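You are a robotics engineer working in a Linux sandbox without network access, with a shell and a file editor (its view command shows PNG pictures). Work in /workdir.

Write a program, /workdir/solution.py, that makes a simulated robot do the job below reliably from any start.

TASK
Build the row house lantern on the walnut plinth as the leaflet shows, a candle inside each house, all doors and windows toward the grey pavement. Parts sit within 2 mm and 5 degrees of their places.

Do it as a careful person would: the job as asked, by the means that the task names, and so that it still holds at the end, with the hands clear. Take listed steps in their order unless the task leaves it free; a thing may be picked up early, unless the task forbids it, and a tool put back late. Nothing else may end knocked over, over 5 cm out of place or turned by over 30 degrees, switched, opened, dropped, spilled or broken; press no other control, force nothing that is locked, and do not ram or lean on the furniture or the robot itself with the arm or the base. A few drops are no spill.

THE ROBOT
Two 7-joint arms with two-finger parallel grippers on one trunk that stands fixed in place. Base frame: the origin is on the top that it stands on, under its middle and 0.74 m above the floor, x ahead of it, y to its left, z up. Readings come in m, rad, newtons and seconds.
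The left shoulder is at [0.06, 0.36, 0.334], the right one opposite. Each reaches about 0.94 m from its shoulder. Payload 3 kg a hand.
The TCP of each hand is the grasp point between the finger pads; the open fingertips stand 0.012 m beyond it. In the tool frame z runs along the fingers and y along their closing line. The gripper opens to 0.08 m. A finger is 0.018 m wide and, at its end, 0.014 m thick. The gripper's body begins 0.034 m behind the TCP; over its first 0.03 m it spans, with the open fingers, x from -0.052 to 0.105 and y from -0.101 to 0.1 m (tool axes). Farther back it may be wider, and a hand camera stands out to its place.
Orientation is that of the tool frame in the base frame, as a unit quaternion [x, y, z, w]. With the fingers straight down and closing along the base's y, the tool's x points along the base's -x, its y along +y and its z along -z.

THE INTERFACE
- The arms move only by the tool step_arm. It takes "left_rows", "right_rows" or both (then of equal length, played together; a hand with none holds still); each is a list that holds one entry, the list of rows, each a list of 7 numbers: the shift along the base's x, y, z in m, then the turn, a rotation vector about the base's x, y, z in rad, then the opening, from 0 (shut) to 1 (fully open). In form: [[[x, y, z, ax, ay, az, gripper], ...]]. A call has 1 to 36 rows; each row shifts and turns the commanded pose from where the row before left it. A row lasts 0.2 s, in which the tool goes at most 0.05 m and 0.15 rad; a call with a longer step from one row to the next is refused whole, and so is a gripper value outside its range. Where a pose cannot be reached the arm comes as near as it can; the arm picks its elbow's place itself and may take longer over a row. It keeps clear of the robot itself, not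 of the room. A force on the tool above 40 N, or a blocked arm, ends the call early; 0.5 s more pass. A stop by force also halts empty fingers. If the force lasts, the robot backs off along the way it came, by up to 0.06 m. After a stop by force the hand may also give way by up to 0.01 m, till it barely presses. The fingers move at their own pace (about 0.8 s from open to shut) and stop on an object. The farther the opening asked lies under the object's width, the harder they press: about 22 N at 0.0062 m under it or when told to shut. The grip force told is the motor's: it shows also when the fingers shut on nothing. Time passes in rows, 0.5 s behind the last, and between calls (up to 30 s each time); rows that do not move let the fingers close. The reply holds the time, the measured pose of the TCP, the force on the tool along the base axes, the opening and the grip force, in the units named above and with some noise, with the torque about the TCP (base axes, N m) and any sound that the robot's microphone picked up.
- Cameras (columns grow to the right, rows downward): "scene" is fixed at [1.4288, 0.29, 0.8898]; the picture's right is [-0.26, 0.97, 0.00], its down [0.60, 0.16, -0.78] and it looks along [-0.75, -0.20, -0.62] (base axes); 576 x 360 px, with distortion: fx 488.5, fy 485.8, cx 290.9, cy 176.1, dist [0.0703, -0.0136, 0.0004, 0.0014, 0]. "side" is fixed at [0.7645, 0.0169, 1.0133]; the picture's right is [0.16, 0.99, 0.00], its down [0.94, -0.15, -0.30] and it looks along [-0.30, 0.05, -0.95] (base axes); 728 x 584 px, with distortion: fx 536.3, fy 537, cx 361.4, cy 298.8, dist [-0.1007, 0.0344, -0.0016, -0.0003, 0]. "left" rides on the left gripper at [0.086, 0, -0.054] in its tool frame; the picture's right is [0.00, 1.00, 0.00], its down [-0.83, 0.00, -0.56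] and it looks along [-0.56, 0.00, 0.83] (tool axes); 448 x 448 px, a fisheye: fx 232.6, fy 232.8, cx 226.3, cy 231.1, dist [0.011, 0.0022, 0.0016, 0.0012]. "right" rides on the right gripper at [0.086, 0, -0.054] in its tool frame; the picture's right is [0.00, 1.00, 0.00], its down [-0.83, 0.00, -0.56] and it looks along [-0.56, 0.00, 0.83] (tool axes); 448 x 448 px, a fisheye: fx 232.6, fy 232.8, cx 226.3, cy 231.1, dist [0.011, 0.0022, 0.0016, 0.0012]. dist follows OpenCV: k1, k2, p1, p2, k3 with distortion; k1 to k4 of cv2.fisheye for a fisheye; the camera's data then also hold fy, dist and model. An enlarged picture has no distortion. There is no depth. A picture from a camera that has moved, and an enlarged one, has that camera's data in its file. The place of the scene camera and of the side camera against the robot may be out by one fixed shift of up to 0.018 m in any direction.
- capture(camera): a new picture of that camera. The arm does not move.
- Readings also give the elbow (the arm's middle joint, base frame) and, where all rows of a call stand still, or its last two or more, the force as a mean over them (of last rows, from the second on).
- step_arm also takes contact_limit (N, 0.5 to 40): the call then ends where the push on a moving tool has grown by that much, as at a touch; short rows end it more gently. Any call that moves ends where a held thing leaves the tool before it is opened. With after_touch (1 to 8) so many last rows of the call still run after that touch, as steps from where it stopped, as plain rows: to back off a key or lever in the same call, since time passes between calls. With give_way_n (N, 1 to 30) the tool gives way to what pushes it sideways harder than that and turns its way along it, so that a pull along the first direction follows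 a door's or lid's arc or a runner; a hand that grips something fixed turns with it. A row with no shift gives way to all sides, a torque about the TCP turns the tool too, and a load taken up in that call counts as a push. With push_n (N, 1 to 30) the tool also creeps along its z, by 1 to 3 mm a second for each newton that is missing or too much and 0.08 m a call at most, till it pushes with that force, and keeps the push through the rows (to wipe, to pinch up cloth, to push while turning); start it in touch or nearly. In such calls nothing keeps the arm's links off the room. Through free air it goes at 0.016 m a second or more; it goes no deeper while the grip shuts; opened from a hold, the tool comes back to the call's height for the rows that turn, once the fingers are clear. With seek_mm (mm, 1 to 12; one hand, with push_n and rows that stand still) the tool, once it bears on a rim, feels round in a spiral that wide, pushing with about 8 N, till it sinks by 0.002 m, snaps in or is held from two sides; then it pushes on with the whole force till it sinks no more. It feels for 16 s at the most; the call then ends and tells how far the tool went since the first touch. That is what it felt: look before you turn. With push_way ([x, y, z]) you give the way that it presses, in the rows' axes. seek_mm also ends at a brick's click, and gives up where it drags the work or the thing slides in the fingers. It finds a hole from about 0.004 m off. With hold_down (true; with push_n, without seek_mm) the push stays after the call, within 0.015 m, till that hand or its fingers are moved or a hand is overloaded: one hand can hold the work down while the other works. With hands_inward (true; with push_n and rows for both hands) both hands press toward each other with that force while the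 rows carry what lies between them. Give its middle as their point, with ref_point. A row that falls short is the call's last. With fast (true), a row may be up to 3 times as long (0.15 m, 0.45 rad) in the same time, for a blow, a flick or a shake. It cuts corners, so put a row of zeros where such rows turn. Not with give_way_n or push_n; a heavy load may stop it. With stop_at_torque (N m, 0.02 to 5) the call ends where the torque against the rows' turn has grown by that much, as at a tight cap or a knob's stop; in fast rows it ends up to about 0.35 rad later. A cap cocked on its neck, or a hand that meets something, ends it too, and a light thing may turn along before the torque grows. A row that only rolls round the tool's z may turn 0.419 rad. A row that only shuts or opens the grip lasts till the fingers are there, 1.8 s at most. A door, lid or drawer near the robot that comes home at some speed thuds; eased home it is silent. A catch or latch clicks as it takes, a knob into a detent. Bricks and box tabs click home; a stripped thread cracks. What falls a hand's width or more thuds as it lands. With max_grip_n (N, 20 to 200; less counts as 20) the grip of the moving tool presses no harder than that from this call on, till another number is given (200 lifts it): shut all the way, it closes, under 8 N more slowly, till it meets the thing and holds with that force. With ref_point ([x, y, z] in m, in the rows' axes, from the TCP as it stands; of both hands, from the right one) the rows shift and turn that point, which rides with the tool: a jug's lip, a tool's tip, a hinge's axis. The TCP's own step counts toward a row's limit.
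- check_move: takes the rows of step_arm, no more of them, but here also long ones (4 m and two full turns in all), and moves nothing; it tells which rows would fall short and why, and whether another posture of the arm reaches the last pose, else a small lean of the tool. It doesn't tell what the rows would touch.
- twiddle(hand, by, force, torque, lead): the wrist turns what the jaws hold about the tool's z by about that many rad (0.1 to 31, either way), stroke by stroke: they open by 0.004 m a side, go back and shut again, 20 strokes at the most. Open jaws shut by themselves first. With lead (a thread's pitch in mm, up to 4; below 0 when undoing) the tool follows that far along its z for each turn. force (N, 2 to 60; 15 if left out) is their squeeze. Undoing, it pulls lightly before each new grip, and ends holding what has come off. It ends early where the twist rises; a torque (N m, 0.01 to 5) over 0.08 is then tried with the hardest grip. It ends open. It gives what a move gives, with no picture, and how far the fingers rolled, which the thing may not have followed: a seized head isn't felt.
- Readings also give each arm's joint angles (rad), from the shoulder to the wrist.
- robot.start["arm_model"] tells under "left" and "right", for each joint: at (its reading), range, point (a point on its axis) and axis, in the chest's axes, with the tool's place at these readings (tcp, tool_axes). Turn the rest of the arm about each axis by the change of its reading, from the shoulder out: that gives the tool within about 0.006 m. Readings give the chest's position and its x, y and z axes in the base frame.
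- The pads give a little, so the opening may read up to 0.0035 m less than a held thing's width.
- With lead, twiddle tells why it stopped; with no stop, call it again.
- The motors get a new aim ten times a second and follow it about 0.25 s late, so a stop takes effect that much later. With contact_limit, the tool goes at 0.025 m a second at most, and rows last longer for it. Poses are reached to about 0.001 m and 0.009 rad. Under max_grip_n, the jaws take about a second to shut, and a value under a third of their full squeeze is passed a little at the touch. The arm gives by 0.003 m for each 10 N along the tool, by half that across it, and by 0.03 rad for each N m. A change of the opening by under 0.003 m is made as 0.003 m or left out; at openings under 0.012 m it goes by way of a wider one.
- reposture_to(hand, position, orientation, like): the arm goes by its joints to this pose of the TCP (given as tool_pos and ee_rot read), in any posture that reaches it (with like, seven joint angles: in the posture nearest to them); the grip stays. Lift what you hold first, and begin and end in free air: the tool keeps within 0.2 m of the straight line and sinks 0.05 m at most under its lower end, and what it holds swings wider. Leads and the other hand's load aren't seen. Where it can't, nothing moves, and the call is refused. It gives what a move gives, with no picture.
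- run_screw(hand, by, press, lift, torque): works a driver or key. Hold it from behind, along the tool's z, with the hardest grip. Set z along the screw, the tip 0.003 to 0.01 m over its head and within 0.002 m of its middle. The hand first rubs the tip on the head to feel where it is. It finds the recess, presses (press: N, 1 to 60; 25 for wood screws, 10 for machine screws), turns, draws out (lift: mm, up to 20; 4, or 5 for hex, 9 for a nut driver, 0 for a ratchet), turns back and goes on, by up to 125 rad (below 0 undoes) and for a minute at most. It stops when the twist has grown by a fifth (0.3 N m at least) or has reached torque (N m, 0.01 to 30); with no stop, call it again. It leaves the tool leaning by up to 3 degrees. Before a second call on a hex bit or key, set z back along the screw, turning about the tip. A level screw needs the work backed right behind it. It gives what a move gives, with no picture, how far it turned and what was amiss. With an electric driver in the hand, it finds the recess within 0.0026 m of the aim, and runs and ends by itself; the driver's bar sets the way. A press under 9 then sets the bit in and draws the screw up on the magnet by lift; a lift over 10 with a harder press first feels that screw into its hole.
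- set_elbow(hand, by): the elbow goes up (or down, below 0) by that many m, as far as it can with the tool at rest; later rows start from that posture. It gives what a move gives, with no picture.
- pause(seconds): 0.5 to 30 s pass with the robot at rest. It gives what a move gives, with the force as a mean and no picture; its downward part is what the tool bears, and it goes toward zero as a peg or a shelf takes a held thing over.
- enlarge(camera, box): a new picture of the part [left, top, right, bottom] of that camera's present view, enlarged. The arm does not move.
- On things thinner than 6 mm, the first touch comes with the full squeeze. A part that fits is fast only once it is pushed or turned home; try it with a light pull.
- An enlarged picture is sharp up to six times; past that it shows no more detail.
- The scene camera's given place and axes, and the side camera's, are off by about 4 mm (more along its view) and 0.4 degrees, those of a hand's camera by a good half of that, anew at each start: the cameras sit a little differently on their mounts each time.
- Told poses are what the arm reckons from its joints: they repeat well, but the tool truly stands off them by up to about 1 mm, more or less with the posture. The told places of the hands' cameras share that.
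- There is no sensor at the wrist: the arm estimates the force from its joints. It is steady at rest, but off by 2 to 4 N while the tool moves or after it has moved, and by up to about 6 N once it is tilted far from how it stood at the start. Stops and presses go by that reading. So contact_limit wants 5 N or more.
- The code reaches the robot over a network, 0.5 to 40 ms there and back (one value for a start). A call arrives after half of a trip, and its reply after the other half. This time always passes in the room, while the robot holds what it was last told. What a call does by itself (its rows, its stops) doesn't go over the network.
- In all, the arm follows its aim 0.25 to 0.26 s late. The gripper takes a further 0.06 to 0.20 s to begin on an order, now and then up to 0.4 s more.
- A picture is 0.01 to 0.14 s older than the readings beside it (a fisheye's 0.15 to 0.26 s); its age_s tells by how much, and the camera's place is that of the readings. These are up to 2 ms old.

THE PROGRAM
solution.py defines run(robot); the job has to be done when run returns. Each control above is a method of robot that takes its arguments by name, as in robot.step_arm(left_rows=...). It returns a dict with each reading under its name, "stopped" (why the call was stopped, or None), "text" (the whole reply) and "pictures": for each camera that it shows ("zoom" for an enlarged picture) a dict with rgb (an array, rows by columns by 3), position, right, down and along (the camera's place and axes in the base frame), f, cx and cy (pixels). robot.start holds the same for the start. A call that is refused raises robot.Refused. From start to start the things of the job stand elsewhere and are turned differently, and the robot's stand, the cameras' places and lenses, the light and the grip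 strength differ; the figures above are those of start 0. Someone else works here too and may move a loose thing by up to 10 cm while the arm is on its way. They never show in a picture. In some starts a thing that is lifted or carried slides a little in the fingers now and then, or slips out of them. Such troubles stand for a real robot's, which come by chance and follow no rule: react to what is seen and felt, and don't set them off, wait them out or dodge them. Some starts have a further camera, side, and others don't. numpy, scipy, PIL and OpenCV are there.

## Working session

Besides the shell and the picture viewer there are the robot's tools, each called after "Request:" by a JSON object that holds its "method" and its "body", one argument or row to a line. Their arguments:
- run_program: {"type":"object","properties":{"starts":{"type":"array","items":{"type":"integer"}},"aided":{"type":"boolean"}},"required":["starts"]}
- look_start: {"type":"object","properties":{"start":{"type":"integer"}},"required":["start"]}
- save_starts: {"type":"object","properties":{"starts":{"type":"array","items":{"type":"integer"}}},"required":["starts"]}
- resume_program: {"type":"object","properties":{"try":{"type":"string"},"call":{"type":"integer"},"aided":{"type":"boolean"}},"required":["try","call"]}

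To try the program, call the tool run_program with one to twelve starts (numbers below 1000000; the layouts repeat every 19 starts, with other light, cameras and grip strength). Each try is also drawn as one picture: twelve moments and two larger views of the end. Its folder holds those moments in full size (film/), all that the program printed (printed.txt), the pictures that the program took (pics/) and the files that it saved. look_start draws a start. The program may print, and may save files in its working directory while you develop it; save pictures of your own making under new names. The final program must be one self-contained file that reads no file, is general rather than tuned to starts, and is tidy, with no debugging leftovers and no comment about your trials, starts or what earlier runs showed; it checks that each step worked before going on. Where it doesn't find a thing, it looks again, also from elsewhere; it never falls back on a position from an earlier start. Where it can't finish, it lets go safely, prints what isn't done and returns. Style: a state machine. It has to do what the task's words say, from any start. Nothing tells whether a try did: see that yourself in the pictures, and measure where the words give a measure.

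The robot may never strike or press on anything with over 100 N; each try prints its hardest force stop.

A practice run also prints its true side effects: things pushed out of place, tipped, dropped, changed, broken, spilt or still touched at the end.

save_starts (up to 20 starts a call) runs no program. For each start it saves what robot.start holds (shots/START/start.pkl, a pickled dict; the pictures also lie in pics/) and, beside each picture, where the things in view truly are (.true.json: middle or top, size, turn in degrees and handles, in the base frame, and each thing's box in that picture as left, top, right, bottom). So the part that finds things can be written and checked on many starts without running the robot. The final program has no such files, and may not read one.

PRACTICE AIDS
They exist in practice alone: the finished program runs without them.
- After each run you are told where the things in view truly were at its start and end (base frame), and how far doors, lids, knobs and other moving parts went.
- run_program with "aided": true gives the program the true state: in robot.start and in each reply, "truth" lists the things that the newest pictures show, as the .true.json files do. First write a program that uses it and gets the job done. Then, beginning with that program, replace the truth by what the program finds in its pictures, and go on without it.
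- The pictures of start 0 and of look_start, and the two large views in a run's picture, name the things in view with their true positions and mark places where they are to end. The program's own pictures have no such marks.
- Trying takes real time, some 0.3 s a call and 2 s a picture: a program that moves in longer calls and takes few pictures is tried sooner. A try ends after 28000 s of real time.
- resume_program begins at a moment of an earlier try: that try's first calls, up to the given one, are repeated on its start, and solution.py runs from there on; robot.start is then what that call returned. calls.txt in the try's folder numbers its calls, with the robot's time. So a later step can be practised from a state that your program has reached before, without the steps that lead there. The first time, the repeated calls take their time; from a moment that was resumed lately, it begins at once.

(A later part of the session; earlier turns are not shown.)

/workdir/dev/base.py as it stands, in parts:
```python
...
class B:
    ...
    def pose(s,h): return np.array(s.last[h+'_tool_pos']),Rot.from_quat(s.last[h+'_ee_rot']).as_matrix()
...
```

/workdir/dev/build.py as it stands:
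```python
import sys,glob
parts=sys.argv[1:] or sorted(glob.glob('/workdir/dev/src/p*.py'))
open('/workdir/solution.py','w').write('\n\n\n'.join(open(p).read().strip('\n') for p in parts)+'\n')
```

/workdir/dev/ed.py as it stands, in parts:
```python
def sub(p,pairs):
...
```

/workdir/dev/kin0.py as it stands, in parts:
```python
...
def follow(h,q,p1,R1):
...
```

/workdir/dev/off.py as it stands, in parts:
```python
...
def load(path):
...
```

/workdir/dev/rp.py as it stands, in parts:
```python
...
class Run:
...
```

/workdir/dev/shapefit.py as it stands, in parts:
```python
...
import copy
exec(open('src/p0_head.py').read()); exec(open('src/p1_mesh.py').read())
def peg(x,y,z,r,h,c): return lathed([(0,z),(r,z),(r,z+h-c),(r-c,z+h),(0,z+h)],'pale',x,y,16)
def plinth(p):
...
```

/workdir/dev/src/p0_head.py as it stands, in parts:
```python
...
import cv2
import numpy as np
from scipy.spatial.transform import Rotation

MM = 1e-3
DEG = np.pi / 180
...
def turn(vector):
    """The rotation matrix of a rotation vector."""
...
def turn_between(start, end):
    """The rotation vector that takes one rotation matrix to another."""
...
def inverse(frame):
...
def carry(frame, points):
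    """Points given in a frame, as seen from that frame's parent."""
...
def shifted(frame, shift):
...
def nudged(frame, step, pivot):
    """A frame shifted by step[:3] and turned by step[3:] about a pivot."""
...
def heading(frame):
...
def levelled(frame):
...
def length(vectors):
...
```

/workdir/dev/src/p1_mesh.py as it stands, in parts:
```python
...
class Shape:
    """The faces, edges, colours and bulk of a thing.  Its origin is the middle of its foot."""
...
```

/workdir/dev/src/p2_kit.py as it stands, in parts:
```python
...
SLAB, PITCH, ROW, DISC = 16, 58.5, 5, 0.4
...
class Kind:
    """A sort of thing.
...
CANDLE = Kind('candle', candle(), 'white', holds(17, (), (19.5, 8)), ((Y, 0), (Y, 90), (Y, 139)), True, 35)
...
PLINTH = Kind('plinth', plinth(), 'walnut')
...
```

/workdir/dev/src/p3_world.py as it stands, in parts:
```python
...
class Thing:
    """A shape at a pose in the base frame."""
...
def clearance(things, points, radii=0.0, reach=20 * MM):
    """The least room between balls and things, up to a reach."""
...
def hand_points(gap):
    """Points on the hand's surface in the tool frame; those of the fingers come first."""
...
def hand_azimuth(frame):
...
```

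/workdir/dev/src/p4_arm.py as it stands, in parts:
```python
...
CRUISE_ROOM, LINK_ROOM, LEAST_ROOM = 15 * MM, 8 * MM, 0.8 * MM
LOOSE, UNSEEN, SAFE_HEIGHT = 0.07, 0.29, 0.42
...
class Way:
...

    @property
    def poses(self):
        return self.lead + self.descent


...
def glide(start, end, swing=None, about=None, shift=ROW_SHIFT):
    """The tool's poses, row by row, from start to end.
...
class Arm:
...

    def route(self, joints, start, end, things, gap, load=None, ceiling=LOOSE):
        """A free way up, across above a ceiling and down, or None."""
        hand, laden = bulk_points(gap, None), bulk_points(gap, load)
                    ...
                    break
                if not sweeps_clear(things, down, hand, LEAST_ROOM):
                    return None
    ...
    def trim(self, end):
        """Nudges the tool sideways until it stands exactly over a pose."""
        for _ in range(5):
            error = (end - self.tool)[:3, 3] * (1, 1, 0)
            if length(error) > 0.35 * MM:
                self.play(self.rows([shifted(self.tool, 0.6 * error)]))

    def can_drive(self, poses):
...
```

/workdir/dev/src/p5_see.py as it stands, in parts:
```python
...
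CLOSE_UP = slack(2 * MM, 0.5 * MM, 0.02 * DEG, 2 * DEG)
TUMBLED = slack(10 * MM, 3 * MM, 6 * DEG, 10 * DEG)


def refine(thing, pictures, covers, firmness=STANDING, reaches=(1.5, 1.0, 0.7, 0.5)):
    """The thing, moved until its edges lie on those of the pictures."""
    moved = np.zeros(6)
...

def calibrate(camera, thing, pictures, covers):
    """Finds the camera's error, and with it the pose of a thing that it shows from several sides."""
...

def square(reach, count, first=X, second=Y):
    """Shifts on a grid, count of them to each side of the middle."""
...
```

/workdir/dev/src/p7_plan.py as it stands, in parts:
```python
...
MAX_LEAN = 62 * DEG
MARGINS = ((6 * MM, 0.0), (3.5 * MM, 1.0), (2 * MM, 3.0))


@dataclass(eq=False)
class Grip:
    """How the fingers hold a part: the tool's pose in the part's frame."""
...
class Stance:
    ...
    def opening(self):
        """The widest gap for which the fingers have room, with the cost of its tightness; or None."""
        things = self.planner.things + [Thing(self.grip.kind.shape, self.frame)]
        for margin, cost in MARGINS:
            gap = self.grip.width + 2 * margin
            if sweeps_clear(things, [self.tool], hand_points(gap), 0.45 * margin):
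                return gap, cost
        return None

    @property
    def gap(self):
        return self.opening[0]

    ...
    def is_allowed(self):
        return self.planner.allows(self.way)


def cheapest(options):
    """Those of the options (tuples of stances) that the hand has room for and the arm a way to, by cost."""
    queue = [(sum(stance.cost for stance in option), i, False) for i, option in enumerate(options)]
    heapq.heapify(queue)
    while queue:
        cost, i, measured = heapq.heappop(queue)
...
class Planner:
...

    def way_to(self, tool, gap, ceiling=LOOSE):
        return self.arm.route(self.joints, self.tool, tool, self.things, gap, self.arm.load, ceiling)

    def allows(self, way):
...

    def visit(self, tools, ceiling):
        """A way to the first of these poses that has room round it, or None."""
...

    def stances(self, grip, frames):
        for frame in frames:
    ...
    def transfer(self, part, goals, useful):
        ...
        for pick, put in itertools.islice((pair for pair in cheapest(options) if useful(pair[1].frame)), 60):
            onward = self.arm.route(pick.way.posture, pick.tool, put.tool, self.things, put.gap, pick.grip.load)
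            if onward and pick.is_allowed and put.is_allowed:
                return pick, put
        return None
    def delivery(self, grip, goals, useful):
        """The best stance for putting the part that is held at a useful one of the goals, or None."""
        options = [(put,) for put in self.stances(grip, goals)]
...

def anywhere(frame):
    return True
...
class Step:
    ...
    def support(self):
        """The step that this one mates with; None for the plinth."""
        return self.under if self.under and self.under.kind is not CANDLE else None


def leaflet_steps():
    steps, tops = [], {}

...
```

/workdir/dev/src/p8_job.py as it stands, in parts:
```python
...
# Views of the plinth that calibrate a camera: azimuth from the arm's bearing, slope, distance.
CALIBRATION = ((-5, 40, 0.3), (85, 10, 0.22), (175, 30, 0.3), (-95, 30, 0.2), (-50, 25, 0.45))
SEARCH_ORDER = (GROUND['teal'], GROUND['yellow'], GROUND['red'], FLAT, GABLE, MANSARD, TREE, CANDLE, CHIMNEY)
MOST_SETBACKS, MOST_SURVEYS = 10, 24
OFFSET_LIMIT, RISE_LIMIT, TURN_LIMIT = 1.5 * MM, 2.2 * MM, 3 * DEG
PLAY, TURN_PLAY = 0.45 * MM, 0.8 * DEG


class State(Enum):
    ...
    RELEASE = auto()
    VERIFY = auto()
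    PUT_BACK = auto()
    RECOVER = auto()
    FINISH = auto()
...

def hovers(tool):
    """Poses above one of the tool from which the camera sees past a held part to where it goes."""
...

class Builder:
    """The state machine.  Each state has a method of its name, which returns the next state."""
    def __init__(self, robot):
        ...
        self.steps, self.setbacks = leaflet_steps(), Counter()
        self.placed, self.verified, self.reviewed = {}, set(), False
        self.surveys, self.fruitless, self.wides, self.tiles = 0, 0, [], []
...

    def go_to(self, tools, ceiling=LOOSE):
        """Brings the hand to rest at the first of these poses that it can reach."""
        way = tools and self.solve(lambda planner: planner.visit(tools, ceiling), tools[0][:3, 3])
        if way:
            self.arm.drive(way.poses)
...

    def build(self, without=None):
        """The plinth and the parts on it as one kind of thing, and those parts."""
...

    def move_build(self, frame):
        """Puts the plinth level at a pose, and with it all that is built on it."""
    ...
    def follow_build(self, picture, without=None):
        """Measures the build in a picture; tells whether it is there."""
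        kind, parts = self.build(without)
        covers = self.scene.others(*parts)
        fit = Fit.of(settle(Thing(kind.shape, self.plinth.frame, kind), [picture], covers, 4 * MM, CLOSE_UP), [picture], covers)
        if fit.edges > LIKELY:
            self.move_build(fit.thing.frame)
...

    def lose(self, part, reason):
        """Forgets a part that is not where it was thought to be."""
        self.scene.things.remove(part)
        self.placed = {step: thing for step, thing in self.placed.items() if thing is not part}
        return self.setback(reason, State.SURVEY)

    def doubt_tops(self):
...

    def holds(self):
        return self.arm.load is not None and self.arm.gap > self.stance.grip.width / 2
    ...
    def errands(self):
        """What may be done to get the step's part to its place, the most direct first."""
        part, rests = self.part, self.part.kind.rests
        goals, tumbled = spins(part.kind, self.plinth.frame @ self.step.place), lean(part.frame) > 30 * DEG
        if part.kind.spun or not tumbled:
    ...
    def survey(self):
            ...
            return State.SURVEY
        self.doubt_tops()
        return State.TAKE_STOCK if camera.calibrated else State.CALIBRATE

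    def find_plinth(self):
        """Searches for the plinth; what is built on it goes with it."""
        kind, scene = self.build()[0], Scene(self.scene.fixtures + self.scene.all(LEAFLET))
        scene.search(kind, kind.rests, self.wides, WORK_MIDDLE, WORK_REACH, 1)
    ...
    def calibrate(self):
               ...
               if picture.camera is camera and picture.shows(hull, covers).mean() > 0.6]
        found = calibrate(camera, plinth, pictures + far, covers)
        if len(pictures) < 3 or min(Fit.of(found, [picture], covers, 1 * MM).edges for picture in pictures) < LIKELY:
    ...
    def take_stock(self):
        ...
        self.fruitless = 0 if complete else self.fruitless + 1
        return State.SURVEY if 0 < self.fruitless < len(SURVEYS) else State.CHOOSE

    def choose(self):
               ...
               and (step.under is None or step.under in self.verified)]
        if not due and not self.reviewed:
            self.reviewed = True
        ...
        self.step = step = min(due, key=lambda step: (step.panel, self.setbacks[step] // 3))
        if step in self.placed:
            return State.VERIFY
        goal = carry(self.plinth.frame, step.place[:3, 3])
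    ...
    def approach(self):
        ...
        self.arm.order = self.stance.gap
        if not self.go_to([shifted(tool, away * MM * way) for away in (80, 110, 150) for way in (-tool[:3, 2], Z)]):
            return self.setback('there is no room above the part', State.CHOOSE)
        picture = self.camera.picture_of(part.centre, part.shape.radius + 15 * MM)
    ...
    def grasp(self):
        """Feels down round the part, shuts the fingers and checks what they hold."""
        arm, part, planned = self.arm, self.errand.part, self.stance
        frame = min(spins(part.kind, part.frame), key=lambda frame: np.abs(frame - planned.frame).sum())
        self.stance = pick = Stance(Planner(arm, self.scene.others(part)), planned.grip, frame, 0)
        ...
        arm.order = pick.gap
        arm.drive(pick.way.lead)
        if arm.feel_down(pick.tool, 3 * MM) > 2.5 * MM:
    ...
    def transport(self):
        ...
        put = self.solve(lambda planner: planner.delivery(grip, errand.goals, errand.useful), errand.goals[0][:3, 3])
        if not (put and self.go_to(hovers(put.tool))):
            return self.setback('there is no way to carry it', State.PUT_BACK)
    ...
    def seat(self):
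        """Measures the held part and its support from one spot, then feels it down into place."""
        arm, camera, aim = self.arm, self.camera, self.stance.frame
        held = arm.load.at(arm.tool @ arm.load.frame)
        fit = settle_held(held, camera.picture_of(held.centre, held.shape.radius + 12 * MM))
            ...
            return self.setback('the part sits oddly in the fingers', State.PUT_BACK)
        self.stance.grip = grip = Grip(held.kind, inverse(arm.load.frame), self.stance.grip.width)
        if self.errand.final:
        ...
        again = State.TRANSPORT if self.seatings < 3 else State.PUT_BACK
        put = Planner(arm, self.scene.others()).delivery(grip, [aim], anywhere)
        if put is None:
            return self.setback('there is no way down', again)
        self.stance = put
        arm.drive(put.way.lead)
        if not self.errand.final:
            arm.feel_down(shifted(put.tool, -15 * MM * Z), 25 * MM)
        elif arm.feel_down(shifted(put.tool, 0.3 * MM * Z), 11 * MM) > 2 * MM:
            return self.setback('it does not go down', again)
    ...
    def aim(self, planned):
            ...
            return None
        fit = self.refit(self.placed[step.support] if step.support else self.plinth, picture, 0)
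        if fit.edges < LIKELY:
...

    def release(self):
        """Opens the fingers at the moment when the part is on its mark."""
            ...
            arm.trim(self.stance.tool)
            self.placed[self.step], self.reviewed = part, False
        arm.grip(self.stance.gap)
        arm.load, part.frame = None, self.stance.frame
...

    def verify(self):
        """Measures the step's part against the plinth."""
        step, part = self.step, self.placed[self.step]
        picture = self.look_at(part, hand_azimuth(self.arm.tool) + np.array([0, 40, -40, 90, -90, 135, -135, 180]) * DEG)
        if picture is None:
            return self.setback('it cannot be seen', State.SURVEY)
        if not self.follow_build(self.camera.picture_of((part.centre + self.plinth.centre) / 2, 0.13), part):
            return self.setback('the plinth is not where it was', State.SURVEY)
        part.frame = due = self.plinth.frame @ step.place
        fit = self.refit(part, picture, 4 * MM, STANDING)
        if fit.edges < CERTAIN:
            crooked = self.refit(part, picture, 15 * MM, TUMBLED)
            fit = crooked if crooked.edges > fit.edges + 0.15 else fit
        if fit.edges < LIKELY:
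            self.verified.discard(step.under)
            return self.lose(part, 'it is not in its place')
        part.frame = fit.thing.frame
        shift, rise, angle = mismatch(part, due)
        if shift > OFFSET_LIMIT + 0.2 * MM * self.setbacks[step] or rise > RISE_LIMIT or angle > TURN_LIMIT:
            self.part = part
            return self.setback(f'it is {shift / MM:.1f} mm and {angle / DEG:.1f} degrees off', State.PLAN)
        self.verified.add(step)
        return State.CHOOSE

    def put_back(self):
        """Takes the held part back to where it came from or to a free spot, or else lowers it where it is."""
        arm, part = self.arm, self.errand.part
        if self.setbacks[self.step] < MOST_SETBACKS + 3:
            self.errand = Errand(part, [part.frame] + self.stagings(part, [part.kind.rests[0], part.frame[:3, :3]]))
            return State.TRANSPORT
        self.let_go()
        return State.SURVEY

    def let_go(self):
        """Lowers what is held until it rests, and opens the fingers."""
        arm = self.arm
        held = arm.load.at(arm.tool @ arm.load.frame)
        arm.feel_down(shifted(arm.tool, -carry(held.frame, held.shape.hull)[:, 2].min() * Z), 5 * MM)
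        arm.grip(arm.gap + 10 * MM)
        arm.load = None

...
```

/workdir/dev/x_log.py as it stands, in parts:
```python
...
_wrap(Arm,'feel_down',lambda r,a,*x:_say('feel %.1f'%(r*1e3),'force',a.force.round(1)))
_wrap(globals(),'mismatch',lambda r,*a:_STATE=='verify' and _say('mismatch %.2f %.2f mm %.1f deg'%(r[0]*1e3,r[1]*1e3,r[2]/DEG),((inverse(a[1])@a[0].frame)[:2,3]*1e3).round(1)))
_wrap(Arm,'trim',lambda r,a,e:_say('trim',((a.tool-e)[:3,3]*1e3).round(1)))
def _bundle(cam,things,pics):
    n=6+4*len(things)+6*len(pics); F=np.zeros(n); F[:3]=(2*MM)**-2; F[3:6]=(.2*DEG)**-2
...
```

```bash
cd /workdir; grep -B7 -A2 "no way down" runs/019_start4/printed.txt | cut -c1-170 | head -40; grep -B8 -A3 "does not go down" runs/019_start2/printed.txt runs/019_start4/printed.txt -h | cut -c1-170| head -30
```

```text
plan>APPROACH n650 t818 real1091 cpu4 left final=True az-12 tilt20 gap38 at [-0.014  0.     0.043]
    refit@654 tree e0.86 p0.97 s161 moved [ 0.  -0.1 -0.4] 
    feel -0.1 force [-1.3 -0.5  3. ]
grasp>TRANSPORT n658 t831 real1098 cpu0 gap 24.4
    held@663 e0.78 p0.80 s181 moved [-0.8 -0.2  0.1] turn 0.0 
    build@664 True err 1.8 -0.6 y0.2
    refit@664 plinth e0.97 p0.81 s634 moved [-0.1  0.1 -0.1] err 1.8 -0.5 y0.2
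Setback with the tree of panel 8: there is no way down
    held@669 e0.80 p0.82 s176 moved [-0.2 -0.2 -0.1] turn 0.0 
    build@670 True err 1.7 -0.5 y0.2
    refit@670 plinth e0.97 p0.76 s613 moved [-0.   0.1 -0.1] err 1.6 -0.4 y0.2
Setback with the tree of panel 8: there is no way down
    held@675 e0.80 p0.82 s176 moved [-0.2 -0.1 -0.1] turn 0.0 
    build@676 True err 1.7 -0.3 y0.2
    refit@676 plinth e0.97 p0.80 s607 moved [-0.1  0.1 -0.1] err 1.6 -0.2 y0.2
Setback with the tree of panel 8: there is no way down
    held@681 e0.79 p0.81 s177 moved [0.3 0.3 0.2] turn 0.0 
    stopped@685: in row 10 (left hand): the force on the tool changed by as much as was asked; the 
    refit@651 tree e0.93 p0.95 s158 moved [-0.8  1.1 -0.4] 
    feel -0.1 force [ 0.2  3.2 -0.1]
grasp>TRANSPORT n655 t764 real1042 cpu0 gap 24.3
    held@660 e0.86 p0.66 s173 moved [-0.7 -0.3  0.9] turn 0.0 
    build@661 True err 1.5 1.4 y-0.1
    refit@661 plinth e0.98 p0.70 s634 moved [0.1 0.3 0.5] err 1.6 1.8 y0.0
    stopped@665: in row 8 (left hand): the force on the tool changed by as much as was asked; the c
    feel 2.3 force [ 0.3  0.7 -0.9]
Setback with the tree of panel 8: it does not go down
    held@670 e0.83 p0.62 s170 moved [0.5 0.3 0.9] turn 0.0 
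    build@671 True err 1.8 1.7 y-0.1
    refit@671 plinth e0.97 p0.63 s637 moved [0.  0.2 0.2] err 1.8 1.8 y0.0
--
    refit@614 tree e0.67 p0.67 s228 moved [ 0.2 -0.3 -0.8] 
    feel -0.1 force [0.8 0.5 1.8]
grasp>TRANSPORT n618 t778 real1034 cpu0 gap 24.4
    held@623 e0.60 p0.27 s225 moved [-1.7 -0.2  0.9] turn 0.1 
    build@624 True err 1.2 -0.3 y0.5
    refit@624 plinth e0.73 p0.47 s797 moved [-0.1  0.  -0.2] err 1.1 -0.3 y0.4
    stopped@628: in row 6 (left hand): the force on the tool changed by as much as was asked; the c
    feel 7.8 force [-0.7  1.8  1.6]
Setback with the tree of panel 8: it does not go down
    held@633 e0.65 p0.25 s225 moved [ 0.2  0.  -0.2] turn 0.0 
    build@634 True err 0.7 1.2 y0.3
    refit@634 plinth e0.74 p0.51 s792 moved [-0. -0.  0.] err 0.6 1.1 y0.3
```

```bash
cd /workdir/dev; cat > t_q.py <<'E'
from rp import *
np.set_printoptions(precision=2,suppress=True,linewidth=200)
def why(b,grip,frame,things):
    arm=b.arm; pl=Planner(arm,things); st=Stance(pl,grip,frame,0)
    al=pl.things+[Thing(grip.kind.shape,frame)]
    rooms=[round(clearance(al,carry(st.tool,hand_points(grip.width+2*m)))*1e3,1) for m,_ in MARGINS]
    down=glide(arm.tool,shifted(st.tool,.05*Z))+glide(shifted(st.tool,.05*Z),st.tool); ps=arm.follow(arm.joints,down)
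    print('   rooms',rooms,'opening',st.opening,'way',bool(st.opening and st.way),'follow',ps is not None, 'links',ps is not None and arm.links_clear(ps,pl.things),'q',arm.joints, 'down room',[round(clearance(pl.things,np.concatenate([carry(f,bulk_points(grip.width+2*m,None)) for f in down]))*1e3,1) for m,_ in MARGINS])
    if ps is not None:
        c,r=arm.links(ps[-1]); print('   linkroom',[(t.kind.name if t.kind else '-',round(clearance([t],c,r)*1e3,1)) for t in pl.things if clearance([t],c,r)<.015])
for name in ('019_start4','019_start15'):
    r=Run(name)
    for a,s in zip(r.snaps,r.snaps[1:]):
        if a['state']=='seat' and s['state']=='transport' and s['n']-a['n']<4:
            b=r.at(s['n']+1); b.arm.read([c for _,_,c,_ in r.log[:s['n']] if isinstance(c,dict) and 'left_tool_pos' in c][-1])
            grip=Grip(b.arm.load.kind,inverse(b.arm.load.frame),.026); held=b.arm.tool@b.arm.load.frame
            fr=pose((b.plinth.frame@b.step.place)[:3,3],levelled(held)[:3,:3]); print(name,s['n'],b.step,hand_azimuth(b.arm.tool)/DEG-heading(b.plinth.frame)/DEG,np.arcsin(b.arm.tool[2,0])/DEG)
            why(b,grip,fr,b.scene.others())
for name,cases in (('019_start5',[(354,60,-133,(-.027,0,.019)),(366,30,-133,(.003,0,.036))]),('019_start4',[(531,-10,-48,None)]),('019_start15',[(554,0,72,None)])):
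    r=Run(name)
    for n,tilt,az,at in cases:
        sn=[s for s in r.snaps if s['n']==n and s['state']=='grasp']
        if not sn: print('none',name,n); continue
        r2=Run(name); r2.snaps=[dict(sn[0],n=n-1)]; b=r2.at(n); k=b.step.kind
        part=min(b.scene.all(k),key=lambda t:length((t.centre-b.arm.tool[:3,3])[:2]))
        best=min(((g,f) for g in grips(k) for f in spins(k,part.frame)),key=lambda p:length(turn_between((p[1]@p[0].frame)[:3,:3],b.arm.tool[:3,:3]))+(0 if at is None else 10*length(p[0].frame[:3,3]-at)) if at is None or True else 0)
        print(name,n,b.step,best[0].frame[:3,3]); why(b,best[0],best[1],b.scene.others(part))
E
python3 t_q.py; grep -c "no longer" ../runs/019*/printed.txt
```

```text
019_start4 664 the tree of panel 8 -162.217602492227 20.208776396815956
   rooms [np.float64(0.1), np.float64(0.9), np.float64(1.3)] opening (0.03, 3.0) way False follow True links True q [-1.16  0.86  1.44  2.76 -1.74  0.61 -2.23] down room [np.float64(-0.7), np.float64(0.1), np.float64(0.6)]
   linkroom [('mansard roof', np.float64(9.6))]
019_start4 670 the tree of panel 8 -162.1740790645337 19.907072183560008
   rooms [np.float64(-0.2), np.float64(0.5), np.float64(1.0)] opening (0.03, 3.0) way False follow True links True q [-1.14  0.85  1.44  2.76 -1.74  0.62 -2.21] down room [np.float64(-1.0), np.float64(-0.2), np.float64(0.3)]
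   linkroom [('mansard roof', np.float64(9.3))]
019_start15 657 the tree of panel 8 40.15558787381223 20.151549444287113
   rooms [np.float64(1.5), np.float64(1.5), np.float64(1.3)] opening (0.03, 3.0) way False follow False links False q [-1.84 -0.07  2.29  2.7  -1.95 -0.12 -1.34] down room [np.float64(1.6), np.float64(2.2), np.float64(1.9)]
019_start15 666 the tree of panel 8 39.860334514118826 19.776349739422233
   rooms [np.float64(1.5), np.float64(1.4), np.float64(1.2)] opening (0.03, 3.0) way False follow True links True q [ 1.26  0.06 -0.82  2.73 -1.81 -0.11 -1.5 ] down room [np.float64(1.6), np.float64(2.2), np.float64(1.9)]
   linkroom [('-', np.float64(-19.7)), ('gable roof', np.float64(10.2))]
none 019_start5 354
none 019_start5 366
none 019_start4 531
none 019_start15 554
../runs/019_start15/printed.txt:0
../runs/019_start2/printed.txt:0
../runs/019_start4/printed.txt:6
../runs/019_start5/printed.txt:2
```

```bash
cd /workdir/dev; cp -r src src_019; cat ed.py; cat > e1.py <<'E'
from ed import sub
sub('src/p0_head.py',[("import numpy as np\n","import numpy as np\nfrom scipy.linalg import block_diag\n")])
sub('src/p5_see.py',[(("def calibrate(camera, thing, pictures, covers):","def square("),'''def adjust(camera, whole, parts, pictures, covers):
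    """The parts of a whole, fitted to pictures from several sides.

    With them it corrects the camera's error, and each picture's place for the arm's error there.
    """
    first, parts = 6 + 6 * len(parts), [part.at(part.frame) for part in parts]
    firmness = block_diag(MOUNTED, ON_TABLE, *[STACKED] * (len(parts) - 1), np.eye(3 * len(pictures)) / (0.5 * MM) ** 2)

    def take(step):
        camera.error = camera.error @ pose(step[:3], turn(step[3:6]))
        for part, own in zip(parts, step[6:first].reshape(-1, 6)):
            part.frame = nudged(part.frame, own, part.centre)
        for picture, own in zip(pictures, step[first:].reshape(-1, 3)):
            picture.told = shifted(picture.told, own)
        return step

    moved = take(np.append(np.zeros(first), [whole.centre - settle(whole, [picture], covers, 8 * MM).centre
                                             for picture in pictures]))
    for reach in (2.0, 1.5, 1.0, 0.7, 0.5, 0.5):
        matrix, pull = firmness.copy(), -firmness @ moved
        for (i, picture), (k, part) in itertools.product(enumerate(pictures), enumerate(parts)):
            outline = Outline.of(part, picture, lambda points: picture.shows(points, covers + parts[:k] + parts[k + 1:]))
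            if len(outline.points) > 8:
                offsets, weights = outline.offsets(picture, reach * MM)
                leverage = np.zeros((len(offsets), len(moved)))
                leverage[:, :6] = -outline.leverage(picture.eye) @ np.kron(np.eye(2), picture.frame[:3, :3])
                leverage[:, 6 + 6 * k:12 + 6 * k] = outline.leverage(part.centre)
                leverage[:, first + 3 * i:first + 3 * i + 3] = -outline.across
                matrix += 0.3 * leverage.T * weights @ leverage
                pull += 0.3 * leverage.T * weights @ offsets
        moved += take(np.linalg.solve(matrix, pull))
    return parts


'''),
("TUMBLED = slack(10 * MM, 3 * MM, 6 * DEG, 10 * DEG)\n","""TUMBLED = slack(10 * MM, 3 * MM, 6 * DEG, 10 * DEG)
ON_TABLE = slack(10 * MM, 0.3 * MM, 0.05 * DEG, 10 * DEG)
STACKED = slack(5 * MM, 1 * MM, 0.05 * DEG, 5 * DEG)
MOUNTED = slack(2.5 * MM, 3.5 * MM, 0.2 * DEG, 0.2 * DEG)
""")])
sub('src/p4_arm.py',[("def route(self, joints, start, end, things, gap, load=None, ceiling=LOOSE):\n        \"\"\"A free way up, across above a ceiling and down, or None.\"\"\"",
"def route(self, joints, start, end, things, gap, load=None, ceiling=LOOSE, room=LEAST_ROOM):\n        \"\"\"A free way up, across above a ceiling and down with some room round the hand, or None.\"\"\""),
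("sweeps_clear(things, down, hand, LEAST_ROOM)","sweeps_clear(things, down, hand, room)"),
("""        for _ in range(5):
            error = (end - self.tool)[:3, 3] * (1, 1, 0)
            if length(error) > 0.35 * MM:
                self.play(self.rows([shifted(self.tool, 0.6 * error)]))
""","""        for near_enough in np.linspace(0.25, 0.5, 14) * MM:
            error = (end - self.tool)[:3, 3] * (1, 1, 0)
            if length(error) < near_enough or self.play(self.rows([shifted(self.tool, 0.6 * error)])):
                break
""")])
sub('src/p7_plan.py',[("MARGINS = ((6 * MM, 0.0), (3.5 * MM, 1.0), (2 * MM, 3.0))\n","MARGINS, AMPLE = ((6 * MM, 0.0), (3.5 * MM, 1.0), (2 * MM, 2.5)), 3 * MM\n"),
(("        things = self.planner.things + [Thing(self.grip.kind.shape, self.frame)]","    @property\n    def gap"),'''        for margin, cost in MARGINS:
            gap = self.grip.width + 2 * margin
            points = carry(self.tool, hand_points(gap))
            room = clearance(self.planner.things, points, reach=AMPLE)
            if room > 0.45 * margin and clearance([self.grip.load.at(self.frame)], points, reach=AMPLE) > 0.45 * margin:
                return gap, cost + 1.5 * (AMPLE - room) / MM
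        return None

'''),
("""        return self.planner.allows(self.way)
""","""        return self.planner.allows(self.way)

    def amend(self, planner, frame, room):
        \"\"\"Takes a newly measured pose but keeps the gap; tells whether the hand still gets there.\"\"\"
        self.frame = frame
        self.way = planner.way_to(self.tool, self.gap, room=room)
        return self.way is not None and planner.allows(self.way)
"""),
("""    def way_to(self, tool, gap, ceiling=LOOSE):
        return self.arm.route(self.joints, self.tool, tool, self.things, gap, self.arm.load, ceiling)
""","""    def way_to(self, tool, gap, **limits):
        return self.arm.route(self.joints, self.tool, tool, self.things, gap, self.arm.load, **limits)

    def leads_on(self, way, tool, stance, load):
        \"\"\"Whether a stance can be taken from a pose of the tool at the end of a way.\"\"\"
        return self.arm.route(way.posture, tool, stance.tool, self.things, stance.gap, load) is not None
"""),
(("    def visit(self, tools, ceiling):","    def stances("),'''    def visit(self, tools, ceiling, then):
        """A way to the first of these poses that has room round it and leads on to a given stance, or None."""
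        arm = self.arm
        points = bulk_points(arm.gap, arm.load)
        for tool in tools:
            if arm.reaches(tool) and sweeps_clear(self.things, [tool], points, LINK_ROOM):
                way = self.way_to(tool, arm.gap, ceiling=ceiling)
                if way and (then is None or self.leads_on(way, tool, then, arm.load)) and self.allows(way):
                    return way
        return None

'''),
("""            onward = self.arm.route(pick.way.posture, pick.tool, put.tool, self.things, put.gap, pick.grip.load)
            if onward and pick.is_allowed and put.is_allowed:
""","""            if self.leads_on(pick.way, pick.tool, put, pick.grip.load) and pick.is_allowed and put.is_allowed:
"""),
("""        return self.under if self.under and self.under.kind is not CANDLE else None
""","""        return self.under if self.under and self.under.kind is not CANDLE else None

    def rests_on(self, other):
        return self.under is not None and (self.under is other or self.under.rests_on(other))
""")])
sub('src/p8_job.py',[
("CALIBRATION = ((-5, 40, 0.3), (85, 10, 0.22), (175, 30, 0.3), (-95, 30, 0.2), (-50, 25, 0.45))","CALIBRATION = ((-5, 40, 0.3), (-50, 25, 0.45), (-95, 30, 0.2), (175, 30, 0.3), (85, 10, 0.22))"),
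("""OFFSET_LIMIT, RISE_LIMIT, TURN_LIMIT = 1.5 * MM, 2.2 * MM, 3 * DEG
PLAY, TURN_PLAY = 0.45 * MM, 0.8 * DEG
""","""# How far off a part is left: if more is to be built on it, if nothing is, if it has been built on, and at the most.
BEARING, TOPMOST, COVERED, TOLERANCE = 1.1 * MM, 1.5 * MM, 1.8 * MM, 2 * MM
RISE_LIMIT, TURN_LIMIT = 2.2 * MM, 3 * DEG
# How much of the joints' play is used to keep a house plumb.
LIP_PLAY, PEG_PLAY, TURN_PLAY = 0.6 * MM, 0.2 * MM, 0.8 * DEG
"""),
("    VERIFY = auto()\n","    VERIFY = auto()\n    MEASURE = auto()\n"),
("self.placed, self.verified, self.reviewed = {}, set(), False","self.placed, self.verified, self.measured = {}, set(), True"),
('''    def go_to(self, tools, ceiling=LOOSE):
        """Brings the hand to rest at the first of these poses that it can reach."""
        way = tools and self.solve(lambda planner: planner.visit(tools, ceiling), tools[0][:3, 3])
''','''    def go_to(self, tools, ceiling=LOOSE, then=None):
        """Brings the hand to rest at the first of these poses that it can reach, and from there a given stance."""
        way = tools and self.solve(lambda planner: planner.visit(tools, ceiling, then), tools[0][:3, 3])
'''),
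(("    def build(self, without=None):","    def move_build"),'''    def above(self, step):
        """The steps whose parts stand over that of a step, from below."""
        return [other for other in self.steps if other in self.placed and other.rests_on(step)]

    def build(self, without=None):
        """The plinth and the parts that show on it as one thing, and those parts."""
        parts = [self.plinth] + [part for step, part in self.placed.items()
                                 if part is not without and not (step.kind is CANDLE and self.above(step))]
        lofts = [(carry(inverse(self.plinth.frame) @ part.frame, rings), paints)
                 for part in parts for rings, paints in part.shape.lofts]
        shape = Shape(lofts, 3 * MM)
        return Thing(shape, self.plinth.frame, Kind('build', shape, PLINTH.paint)), parts

'''),
("""        kind, parts = self.build(without)
        covers = self.scene.others(*parts)
        fit = Fit.of(settle(Thing(kind.shape, self.plinth.frame, kind), [picture], covers, 4 * MM, CLOSE_UP), [picture], covers)
""","""        whole, parts = self.build(without)
        covers = self.scene.others(*parts)
        fit = Fit.of(settle(whole, [picture], covers, 4 * MM, CLOSE_UP), [picture], covers)
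"""),
(("    def lose(self, part, reason):","    def holds(self):"),'''    def gauge(self, pictures):
        """The plinth and each part that shows on it, with how it stands in pictures from several sides."""
        whole, parts = self.build()
        return dict(zip(parts, adjust(self.camera, whole, parts, pictures, self.scene.others(*parts))))

    def objection(self, step, found, due, limit):
        """What is wrong with how a step's part is found to stand, or None."""
        shift, rise, angle = mismatch(found, due)
        if shift > limit or rise > RISE_LIMIT or angle > TURN_LIMIT:
            self.step, self.part = step, self.placed[step]
            self.part.frame = found.frame
            self.verified.discard(step)
            return f'it is {shift / MM:.1f} mm and {angle / DEG:.1f} degrees off'
        return None

    def forget(self, part):
        """Takes a part off the table's map and off the build."""
        self.scene.things.remove(part)
        self.placed = {step: thing for step, thing in self.placed.items() if thing is not part}
        self.verified &= set(self.placed)

    def lose(self, part, reason):
        self.forget(part)
        return self.setback(reason, State.SURVEY)

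'''),
("""        part, rests = self.part, self.part.kind.rests
        goals,""","""        if self.above(self.step):
            top = self.placed[self.above(self.step)[-1]]
            yield Errand(top, self.stagings(top, top.kind.rests[:1]))
            return
        part, rests = self.part, self.part.kind.rests
        goals,"""),
("        self.doubt_tops()\n        return State.TAKE_STOCK if","        return State.TAKE_STOCK if"),
("kind, scene = self.build()[0], Scene(","kind, scene = self.build()[0].kind, Scene("),
("found = calibrate(camera, plinth, pictures + far, covers)","found = self.gauge(pictures + far)[plinth]"),
("        return State.SURVEY if 0 < self.fruitless < len(SURVEYS) else State.CHOOSE\n","""        if 0 < self.fruitless < len(SURVEYS):
            return State.SURVEY
        return State.MEASURE if self.placed else State.CHOOSE
"""),
(("        if not due and not self.reviewed:","        if step in self.placed:\n"),'''        step = min(due, key=lambda step: (step.panel, self.setbacks[step] // 3), default=None)
        self.use(self.arms[0])
        if not self.measured and (step is None or step.panel > self.step.panel):
            return State.MEASURE
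        if step is None:
            return State.FINISH
        self.step = step
'''),
("""        if not self.go_to([shifted(tool, away * MM * way) for away in (80, 110, 150) for way in (-tool[:3, 2], Z)]):
""","""        if not self.go_to([shifted(tool, away * MM * way) for away in (80, 110, 150) for way in (-tool[:3, 2], Z)],
                          then=self.stance):
"""),
(("        arm, part, planned = self.arm, self.errand.part, self.stance\n","        arm.drive(pick.way.lead)"),'''        arm, part, pick = self.arm, self.errand.part, self.stance
        frame = min(spins(part.kind, part.frame), key=lambda frame: np.abs(frame - pick.frame).sum())
        if not pick.amend(Planner(arm, self.scene.others(part)), frame, -1.5 * MM):
            return self.setback('the grip no longer fits', State.CHOOSE)
'''),
("""        self.scene.things.remove(part)
        self.placed = {step: thing for step, thing in self.placed.items() if thing is not part}
        return State.TRANSPORT
""","""        self.forget(part)
        return State.TRANSPORT
"""),
("self.go_to(hovers(put.tool))):","self.go_to(hovers(put.tool), then=put)):"),
("        arm, camera, aim = self.arm, self.camera, self.stance.frame\n","        arm, camera, put, aim = self.arm, self.camera, self.stance, self.stance.frame\n"),
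("self.stance.grip = grip = Grip(held.kind, inverse(arm.load.frame), self.stance.grip.width)","put.grip = Grip(held.kind, inverse(arm.load.frame), put.grip.width)"),
("""        put = Planner(arm, self.scene.others()).delivery(grip, [aim], anywhere)
        if put is None:
            return self.setback('there is no way down', again)
        self.stance = put
""","""        if not put.amend(Planner(arm, self.scene.others()), aim, 0):
            return self.setback('there is no way down', again)
"""),
("11 * MM) > 2 * MM:","11 * MM) > 3 * MM:"),
(("        fit = self.refit(self.placed[step.support] if","    def release(self):"),'''        support = self.placed[step.support] if step.support else self.plinth
        fit = self.refit(support, picture, 0)
        if fit.edges < LIKELY:
            return None
        joint = inverse(step.support.place) @ step.place if step.support else step.place
        drift = inverse(support.frame @ joint) @ self.plinth.frame @ step.place
        play = PEG_PLAY if step.kind.spun else LIP_PLAY
        place = fit.thing.frame @ joint @ pose(np.clip(drift[:3, 3], -play, play) * (1, 1, 0),
                                               turn(np.clip(heading(drift), -TURN_PLAY, TURN_PLAY) * Z))
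        return pose(place[:3, 3], planned[:3, :3]) if step.kind.spun else levelled(place)

'''),
("            self.placed[self.step], self.reviewed = part, False\n        arm.grip","            self.placed[self.step], self.measured = part, False\n        arm.grip"),
("                self.placed[self.step], self.reviewed = part, False","                self.placed[self.step], self.measured = part, False"),
(("    def verify(self):","    def put_back(self):"),'''    def verify(self):
        """Makes sure from near by that the step's part sits in its place."""
        step, part = self.step, self.placed[self.step]
        picture = self.look_at(part, hand_azimuth(self.arm.tool) + np.array([0, 40, -40, 90, -90, 135, -135, 180]) * DEG)
        if picture is None:
            return self.setback('it cannot be seen', State.SURVEY)
        if not self.follow_build(self.camera.picture_of((part.centre + self.plinth.centre) / 2, 0.13), part):
            return self.setback('the plinth is not where it was', State.SURVEY)
        due, covers = self.plinth.frame @ step.place, self.scene.others(part)
        fit = Fit.of(settle(part.at(due), [picture], covers, 4 * MM), [picture], covers)
        if fit.edges < CERTAIN:
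            crooked = self.refit(part, picture, 15 * MM, TUMBLED)
            fit = crooked if crooked.edges > fit.edges + 0.15 else fit
        if fit.edges < LIKELY:
            self.verified.discard(step.under)
            return self.lose(part, 'it is not in its place')
        objection = self.objection(step, fit.thing, due, 1.5 * TOLERANCE)
        if objection:
            return self.setback(objection, State.PLAN)
        self.verified.add(step)
        return State.CHOOSE

    def measure(self):
        """Measures each part against the plinth, from all sides so that the camera's faults cancel."""
        camera, middle, pictures = self.camera, carry(self.plinth.frame, 50 * MM * Z), []
        for azimuth in heading(self.plinth.frame) + np.array([-45, -135, 135, 45]) * DEG:
            if self.go_to([camera.viewpoint(middle, azimuth + more * DEG, slope * DEG, distance)
                           for more in (0, 25, -25) for distance in (0.3, 0.36, 0.45) for slope in (50, 40, 28)]):
                pictures.append(camera.picture_of(middle, 0.145))
        error, found = camera.error, self.gauge(pictures)
        doubtful = [part for part in found if Fit.of(found[part], pictures, self.scene.others(part), 1 * MM).edges < LIKELY]
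        camera.error = error
        if self.plinth in doubtful:
            return self.setback('the plinth is not where it was', State.SURVEY)
        self.move_build(found[self.plinth].frame)
        shown = {step: found[self.placed[step]] for step in self.steps if self.placed.get(step) in found}
        for step, thing in shown.items():
            if self.placed[step] in doubtful:
                self.verified.discard(step)
            else:
                height = (self.plinth.frame @ step.place)[2, 3]
                self.placed[step].frame = levelled(shifted(thing.frame, (height - thing.frame[2, 3]) * Z))
        for step in shown:
            if step in self.verified and self.setbacks[step] < MOST_SETBACKS:
                bears = any(other.support is step for other in self.steps)
                limit = (COVERED if self.above(step) else BEARING if bears else TOPMOST) + 0.15 * MM * self.setbacks[step]
                objection = self.objection(step, shown[step], self.plinth.frame @ step.place, min(limit, TOLERANCE))
                if objection:
                    return self.setback(objection, State.PLAN)
        self.measured = True
        return State.CHOOSE

''')])
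E
python3 e1.py; sed -n '/def approach/,/def release/p' src/p8_job.py
```

```text
def sub(p,pairs):
    s=open(p).read()
    for a,b in pairs:
        if isinstance(a,tuple): i=s.index(a[0]); a=s[i:s.index(a[1],i)]
        assert a in s,a
        s=s.replace(a,b)
    open(p,'w').write(s)
    def approach(self):
        """Stands off from the part, ready to grip, and measures it a last time."""
        part, tool = self.errand.part, self.stance.tool
        self.arm.order = self.stance.gap
        if not self.go_to([shifted(tool, away * MM * way) for away in (80, 110, 150) for way in (-tool[:3, 2], Z)],
                          then=self.stance):
            return self.setback('there is no room above the part', State.CHOOSE)
        picture = self.camera.picture_of(part.centre, part.shape.radius + 15 * MM)
        fit = self.refit(part, picture, 6 * MM, CLOSE_UP if lean(part.frame) < 1 * DEG else TUMBLED)
        if fit.edges < LIKELY:
            return self.lose(part, 'the part has gone')
        part.frame = fit.thing.frame
        return State.GRASP

    def grasp(self):
        """Feels down round the part, shuts the fingers and checks what they hold."""
        arm, part, pick = self.arm, self.errand.part, self.stance
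        frame = min(spins(part.kind, part.frame), key=lambda frame: np.abs(frame - pick.frame).sum())
        if not pick.amend(Planner(arm, self.scene.others(part)), frame, -1.5 * MM):
            return self.setback('the grip no longer fits', State.CHOOSE)
        arm.drive(pick.way.lead)
        if arm.feel_down(pick.tool, 3 * MM) > 2.5 * MM:
            arm.lift(60 * MM)
            return self.setback('the hand met something', State.CHOOSE)
        arm.grip(0)
        if not -6 * MM < arm.gap - pick.grip.width < 2.5 * MM:
            arm.grip(max(pick.gap, arm.gap + 6 * MM))
            arm.lift(60 * MM)
            return self.setback('the fingers do not hold it', State.CHOOSE)
        arm.load, part.frame, self.seatings = pick.grip.load, frame, 0
        self.forget(part)
        return State.TRANSPORT

    def transport(self):
        """Carries the part to just above where it goes."""
        errand, grip = self.errand, self.stance.grip
        put = self.solve(lambda planner: planner.delivery(grip, errand.goals, errand.useful), errand.goals[0][:3, 3])
        if not (put and self.go_to(hovers(put.tool), then=put)):
            return self.setback('there is no way to carry it', State.PUT_BACK)
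        self.stance = put
        return State.SEAT

    def seat(self):
        """Measures the held part and its support from one spot, then feels it down into place."""
        arm, camera, put, aim = self.arm, self.camera, self.stance, self.stance.frame
        held = arm.load.at(arm.tool @ arm.load.frame)
        fit = settle_held(held, camera.picture_of(held.centre, held.shape.radius + 12 * MM))
        if not self.holds():
            raise Halted('the part has left the fingers')
        if fit.edges > LIKELY:
            arm.load = held.at(inverse(arm.tool) @ fit.thing.frame)
        elif self.errand.final:
            return self.setback('the part sits oddly in the fingers', State.PUT_BACK)
        put.grip = Grip(held.kind, inverse(arm.load.frame), put.grip.width)
        if self.errand.final:
            aim = self.aim(aim)
            if aim is None:
                return self.setback('its support is not where it was', State.PUT_BACK)
        self.seatings += 1
        again = State.TRANSPORT if self.seatings < 3 else State.PUT_BACK
        if not put.amend(Planner(arm, self.scene.others()), aim, 0):
            return self.setback('there is no way down', again)
        arm.drive(put.way.lead)
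        if not self.errand.final:
            arm.feel_down(shifted(put.tool, -15 * MM * Z), 25 * MM)
        elif arm.feel_down(shifted(put.tool, 0.3 * MM * Z), 11 * MM) > 3 * MM:
            return self.setback('it does not go down', again)
        return State.RELEASE

    def aim(self, planned):
        """Where to seat the part: on its support, and within the joint's play toward the plinth's grid; or None."""
        step, picture = self.step, self.camera.picture_of(planned[:3, 3], 70 * MM)
        if not self.follow_build(picture):
            return None
        support = self.placed[step.support] if step.support else self.plinth
        fit = self.refit(support, picture, 0)
        if fit.edges < LIKELY:
            return None
        joint = inverse(step.support.place) @ step.place if step.support else step.place
        drift = inverse(support.frame @ joint) @ self.plinth.frame @ step.place
        play = PEG_PLAY if step.kind.spun else LIP_PLAY
        place = fit.thing.frame @ joint @ pose(np.clip(drift[:3, 3], -play, play) * (1, 1, 0),
                                               turn(np.clip(heading(drift), -TURN_PLAY, TURN_PLAY) * Z))
        return pose(place[:3, 3], planned[:3, :3]) if step.kind.spun else levelled(place)

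    def release(self):
```

```bash
cd /workdir/dev; cat > e2.py <<'E'
from ed import sub
s=open('src/p8_job.py').read(); i=s.index('def hovers(tool):'); hov=s[i:s.index('class Builder:')]
sub('src/p8_job.py',[(hov,''),
("""        put = self.solve(lambda planner: planner.delivery(grip, errand.goals, errand.useful), errand.goals[0][:3, 3])
        if not (put and self.go_to(hovers(put.tool), then=put)):
            return self.setback('there is no way to carry it', State.PUT_BACK)
        self.stance = put
""","""        delivery = self.solve(lambda planner: planner.delivery(grip, errand.goals, errand.useful), errand.goals[0][:3, 3])
        if not delivery:
            return self.setback('there is no way to carry it', State.PUT_BACK)
        self.stance, way = delivery
        self.arm.drive(way.poses)
        self.arm.settle()
"""),
("""            self.errand = Errand(part, [part.frame] + self.stagings(part, [part.kind.rests[0], part.frame[:3, :3]]))
""","""            origin = [part.frame] if self.scene.floor(part.centre) < SLAB * MM else []
            self.errand = Errand(part, origin + self.stagings(part, [part.kind.rests[0], part.frame[:3, :3]]))
"""),
("errand.useful), errand.goals[0][:3, 3])","errand.useful), self.plinth.centre)"),
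(("        shown = {step: found[","        self.measured = True"),'''        shown = {step: found[self.placed[step]] for step in self.steps if self.placed.get(step) in found}
        for step, thing in shown.items():
            height = (self.plinth.frame @ step.place)[2, 3]
            self.placed[step].frame = levelled(shifted(thing.frame, (height - thing.frame[2, 3]) * Z))
            if self.placed[step] in doubtful and not self.above(step):
                self.verified.discard(step)
        for step, thing in shown.items():
            bears = any(other.support is step for other in self.steps)
            limit = (COVERED if self.above(step) else BEARING if bears else TOPMOST) + 0.15 * MM * self.setbacks[step]
            if self.setbacks[step] < MOST_SETBACKS and self.is_amiss(step, thing, min(limit, TOLERANCE)):
                return State.PLAN
'''),
(("    def objection(self, step","    def forget("),'''    def is_amiss(self, step, found, limit):
        """Whether a step's part is found too far off its place; if so, that step is taken up again."""
        shift, rise, angle = mismatch(found, self.plinth.frame @ step.place)
        if shift < limit and rise < RISE_LIMIT and angle < TURN_LIMIT:
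            return False
        self.step, self.part = step, self.placed[step]
        self.part.frame = found.frame
        self.verified.discard(step)
        self.setback(f'it is {shift / MM:.1f} mm and {angle / DEG:.1f} degrees off', State.PLAN)
        return True

'''),
("""        objection = self.objection(step, fit.thing, due, 1.5 * TOLERANCE)
        if objection:
            return self.setback(objection, State.PLAN)
""","""        if self.is_amiss(step, fit.thing, 1.5 * TOLERANCE):
            return State.PLAN
"""),
])
sub('src/p7_plan.py',[("@dataclass(eq=False)\nclass Stance:",hov+"@dataclass(eq=False)\nclass Stance:"),
(("        \"\"\"The best stance for putting the part that is held","def anywhere"),'''        """The best stance for putting the held part at a useful one of the goals, and a way to above it; or None."""
        options = [(put,) for put in self.stances(grip, goals)]
        for put in itertools.islice((put for put, in cheapest(options) if useful(put.frame)), 60):
            way = self.visit(hovers(put.tool), LOOSE, put)
            if way and put.is_allowed:
                return put, way
        return None


''')])
sub('x_log.py',[("def _bundle(","""def _gauge(b,pictures,f=Builder.gauge):
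    e0=b.camera.error; r=f(b,pictures); d=inverse(e0)@b.camera.error; P=r[b.plinth].frame
    if b.placed:
        _say('gauge@%d'%_ROBOT.n,len(pictures),'views cam',(d[:3,3]*1e3).round(1),(turn_between(np.eye(3),d[:3,:3])/DEG).round(2),'plinth e%.2f'%Fit.of(r[b.plinth],pictures,b.scene.others(b.plinth),MM).edges,_err(r[b.plinth]))
        _say(' '.join('%d(%.1f %.1f z%.1f y%.1f e%.0f)'%(i,*((inverse(P@s.place)@r[b.placed[s]].frame)[:3,3]*1e3),0 if s.kind.spun else heading(inverse(P)@r[b.placed[s]].frame)/DEG,100*Fit.of(r[b.placed[s]],pictures,b.scene.others(b.placed[s]),MM).edges) for i,s in enumerate(b.steps) if b.placed.get(s) in r and len(b.above(s))<2))
    return r
Builder.gauge=_gauge
def _bundle("""),
("_wrap(globals(),'mismatch'","#_wrap(globals(),'mismatch'")])
E
python3 e2.py; python3 build.py src/p*.py x_log.py; python3 -c "
import importlib.util,sys
sys.path.insert(0,'/workdir'); import solution"; grep -n "_STATE=='verify'" x_log.py | cut -c1-80; grep -n "^from\|^import" t_plan.py; cat t_plan.py
```

```text
36:#_wrap(globals(),'mismatch',lambda r,*a:_STATE=='verify' and _say('mismatch %
1:from off import *
from off import *
K={k.name:k for k in list(KINDS.values())+[TRAY,LEAFLET,PLINTH]}
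def show(s): 
    g=s.grip.frame; return 'tilt%.0f m%.1f'%((np.pi-lean(s.tool))/DEG*np.sign(s.tool[2,0]+1e-9),(s.gap-s.grip.width)*500)
for st in map(int,sys.argv[1:]):
    class R: start=start(st)
    L,Rr=Arm(R,'left'),Arm(R,'right'); S=Scene([MAST,L.pedestal,Rr.pedestal])
    S.things=[Thing(K[n].shape,f,K[n]) for n,f in pickle.load(open('scene_10.pkl','rb')) if n in('tray','leaflet')]
    seen=[]
    for t in truth(st):
        if t['name'] in KINDS and all(length(np.array(t['centre'])-c)>.01 for c in seen): seen.append(np.array(t['centre'])); S.things.append(from_truth(t))
    P=S.all(PLINTH)[0]; P.frame[2,3]=0; out=[]; t0=time.time()
    for step in leaflet_steps():
        goal=P.frame@step.place; c=[t for t in S.all(step.kind) if not hasattr(t,'done')]
        if not c: 
            c=[S.resting(step.kind,np.eye(3),S.free_spots(Thing(step.kind.shape,pose(),step.kind),P.centre)[0])]; S.things+=c
            if step.kind is not TREE: out.append('(fake %s)'%step.kind.name)
        part=c[0]; goals=spins(step.kind,goal); t1=time.time()
        def attempt(part,goals):
            for A in (L,Rr):
                for po in A.postures(part.centre):
                    r=Planner(A,S.others(part),po).transfer(part,goals,anywhere)
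                    if r: return A.name[0],round(po[1]/DEG),r
        r=attempt(part,goals); tag=''
        if r is None:
            r=attempt(part,[S.resting(part.kind,turn(a*DEG*Z),s).frame for s in S.free_spots(part,P.centre) for a in range(0,360,45)]); tag='STAGE'
        if r is None: out.append('NONE %s %s;'%(step.kind.name,part.centre[:2].round(2)))
        elif tag or r[:2]!=('l',0) or time.time()-t1>4: out.append('%s %s %s%d r%.0f %s>%s %.0fs;'%(tag,step.kind.name[:9],r[0],r[1],r[2][0].grip.cost/.6,show(r[2][0]),show(r[2][1]),time.time()-t1))
        part.frame=goal; part.done=1
    print(st,round(heading(P.frame)/DEG),'%.0fs'%(time.time()-t0),' '.join(out),flush=True)
```

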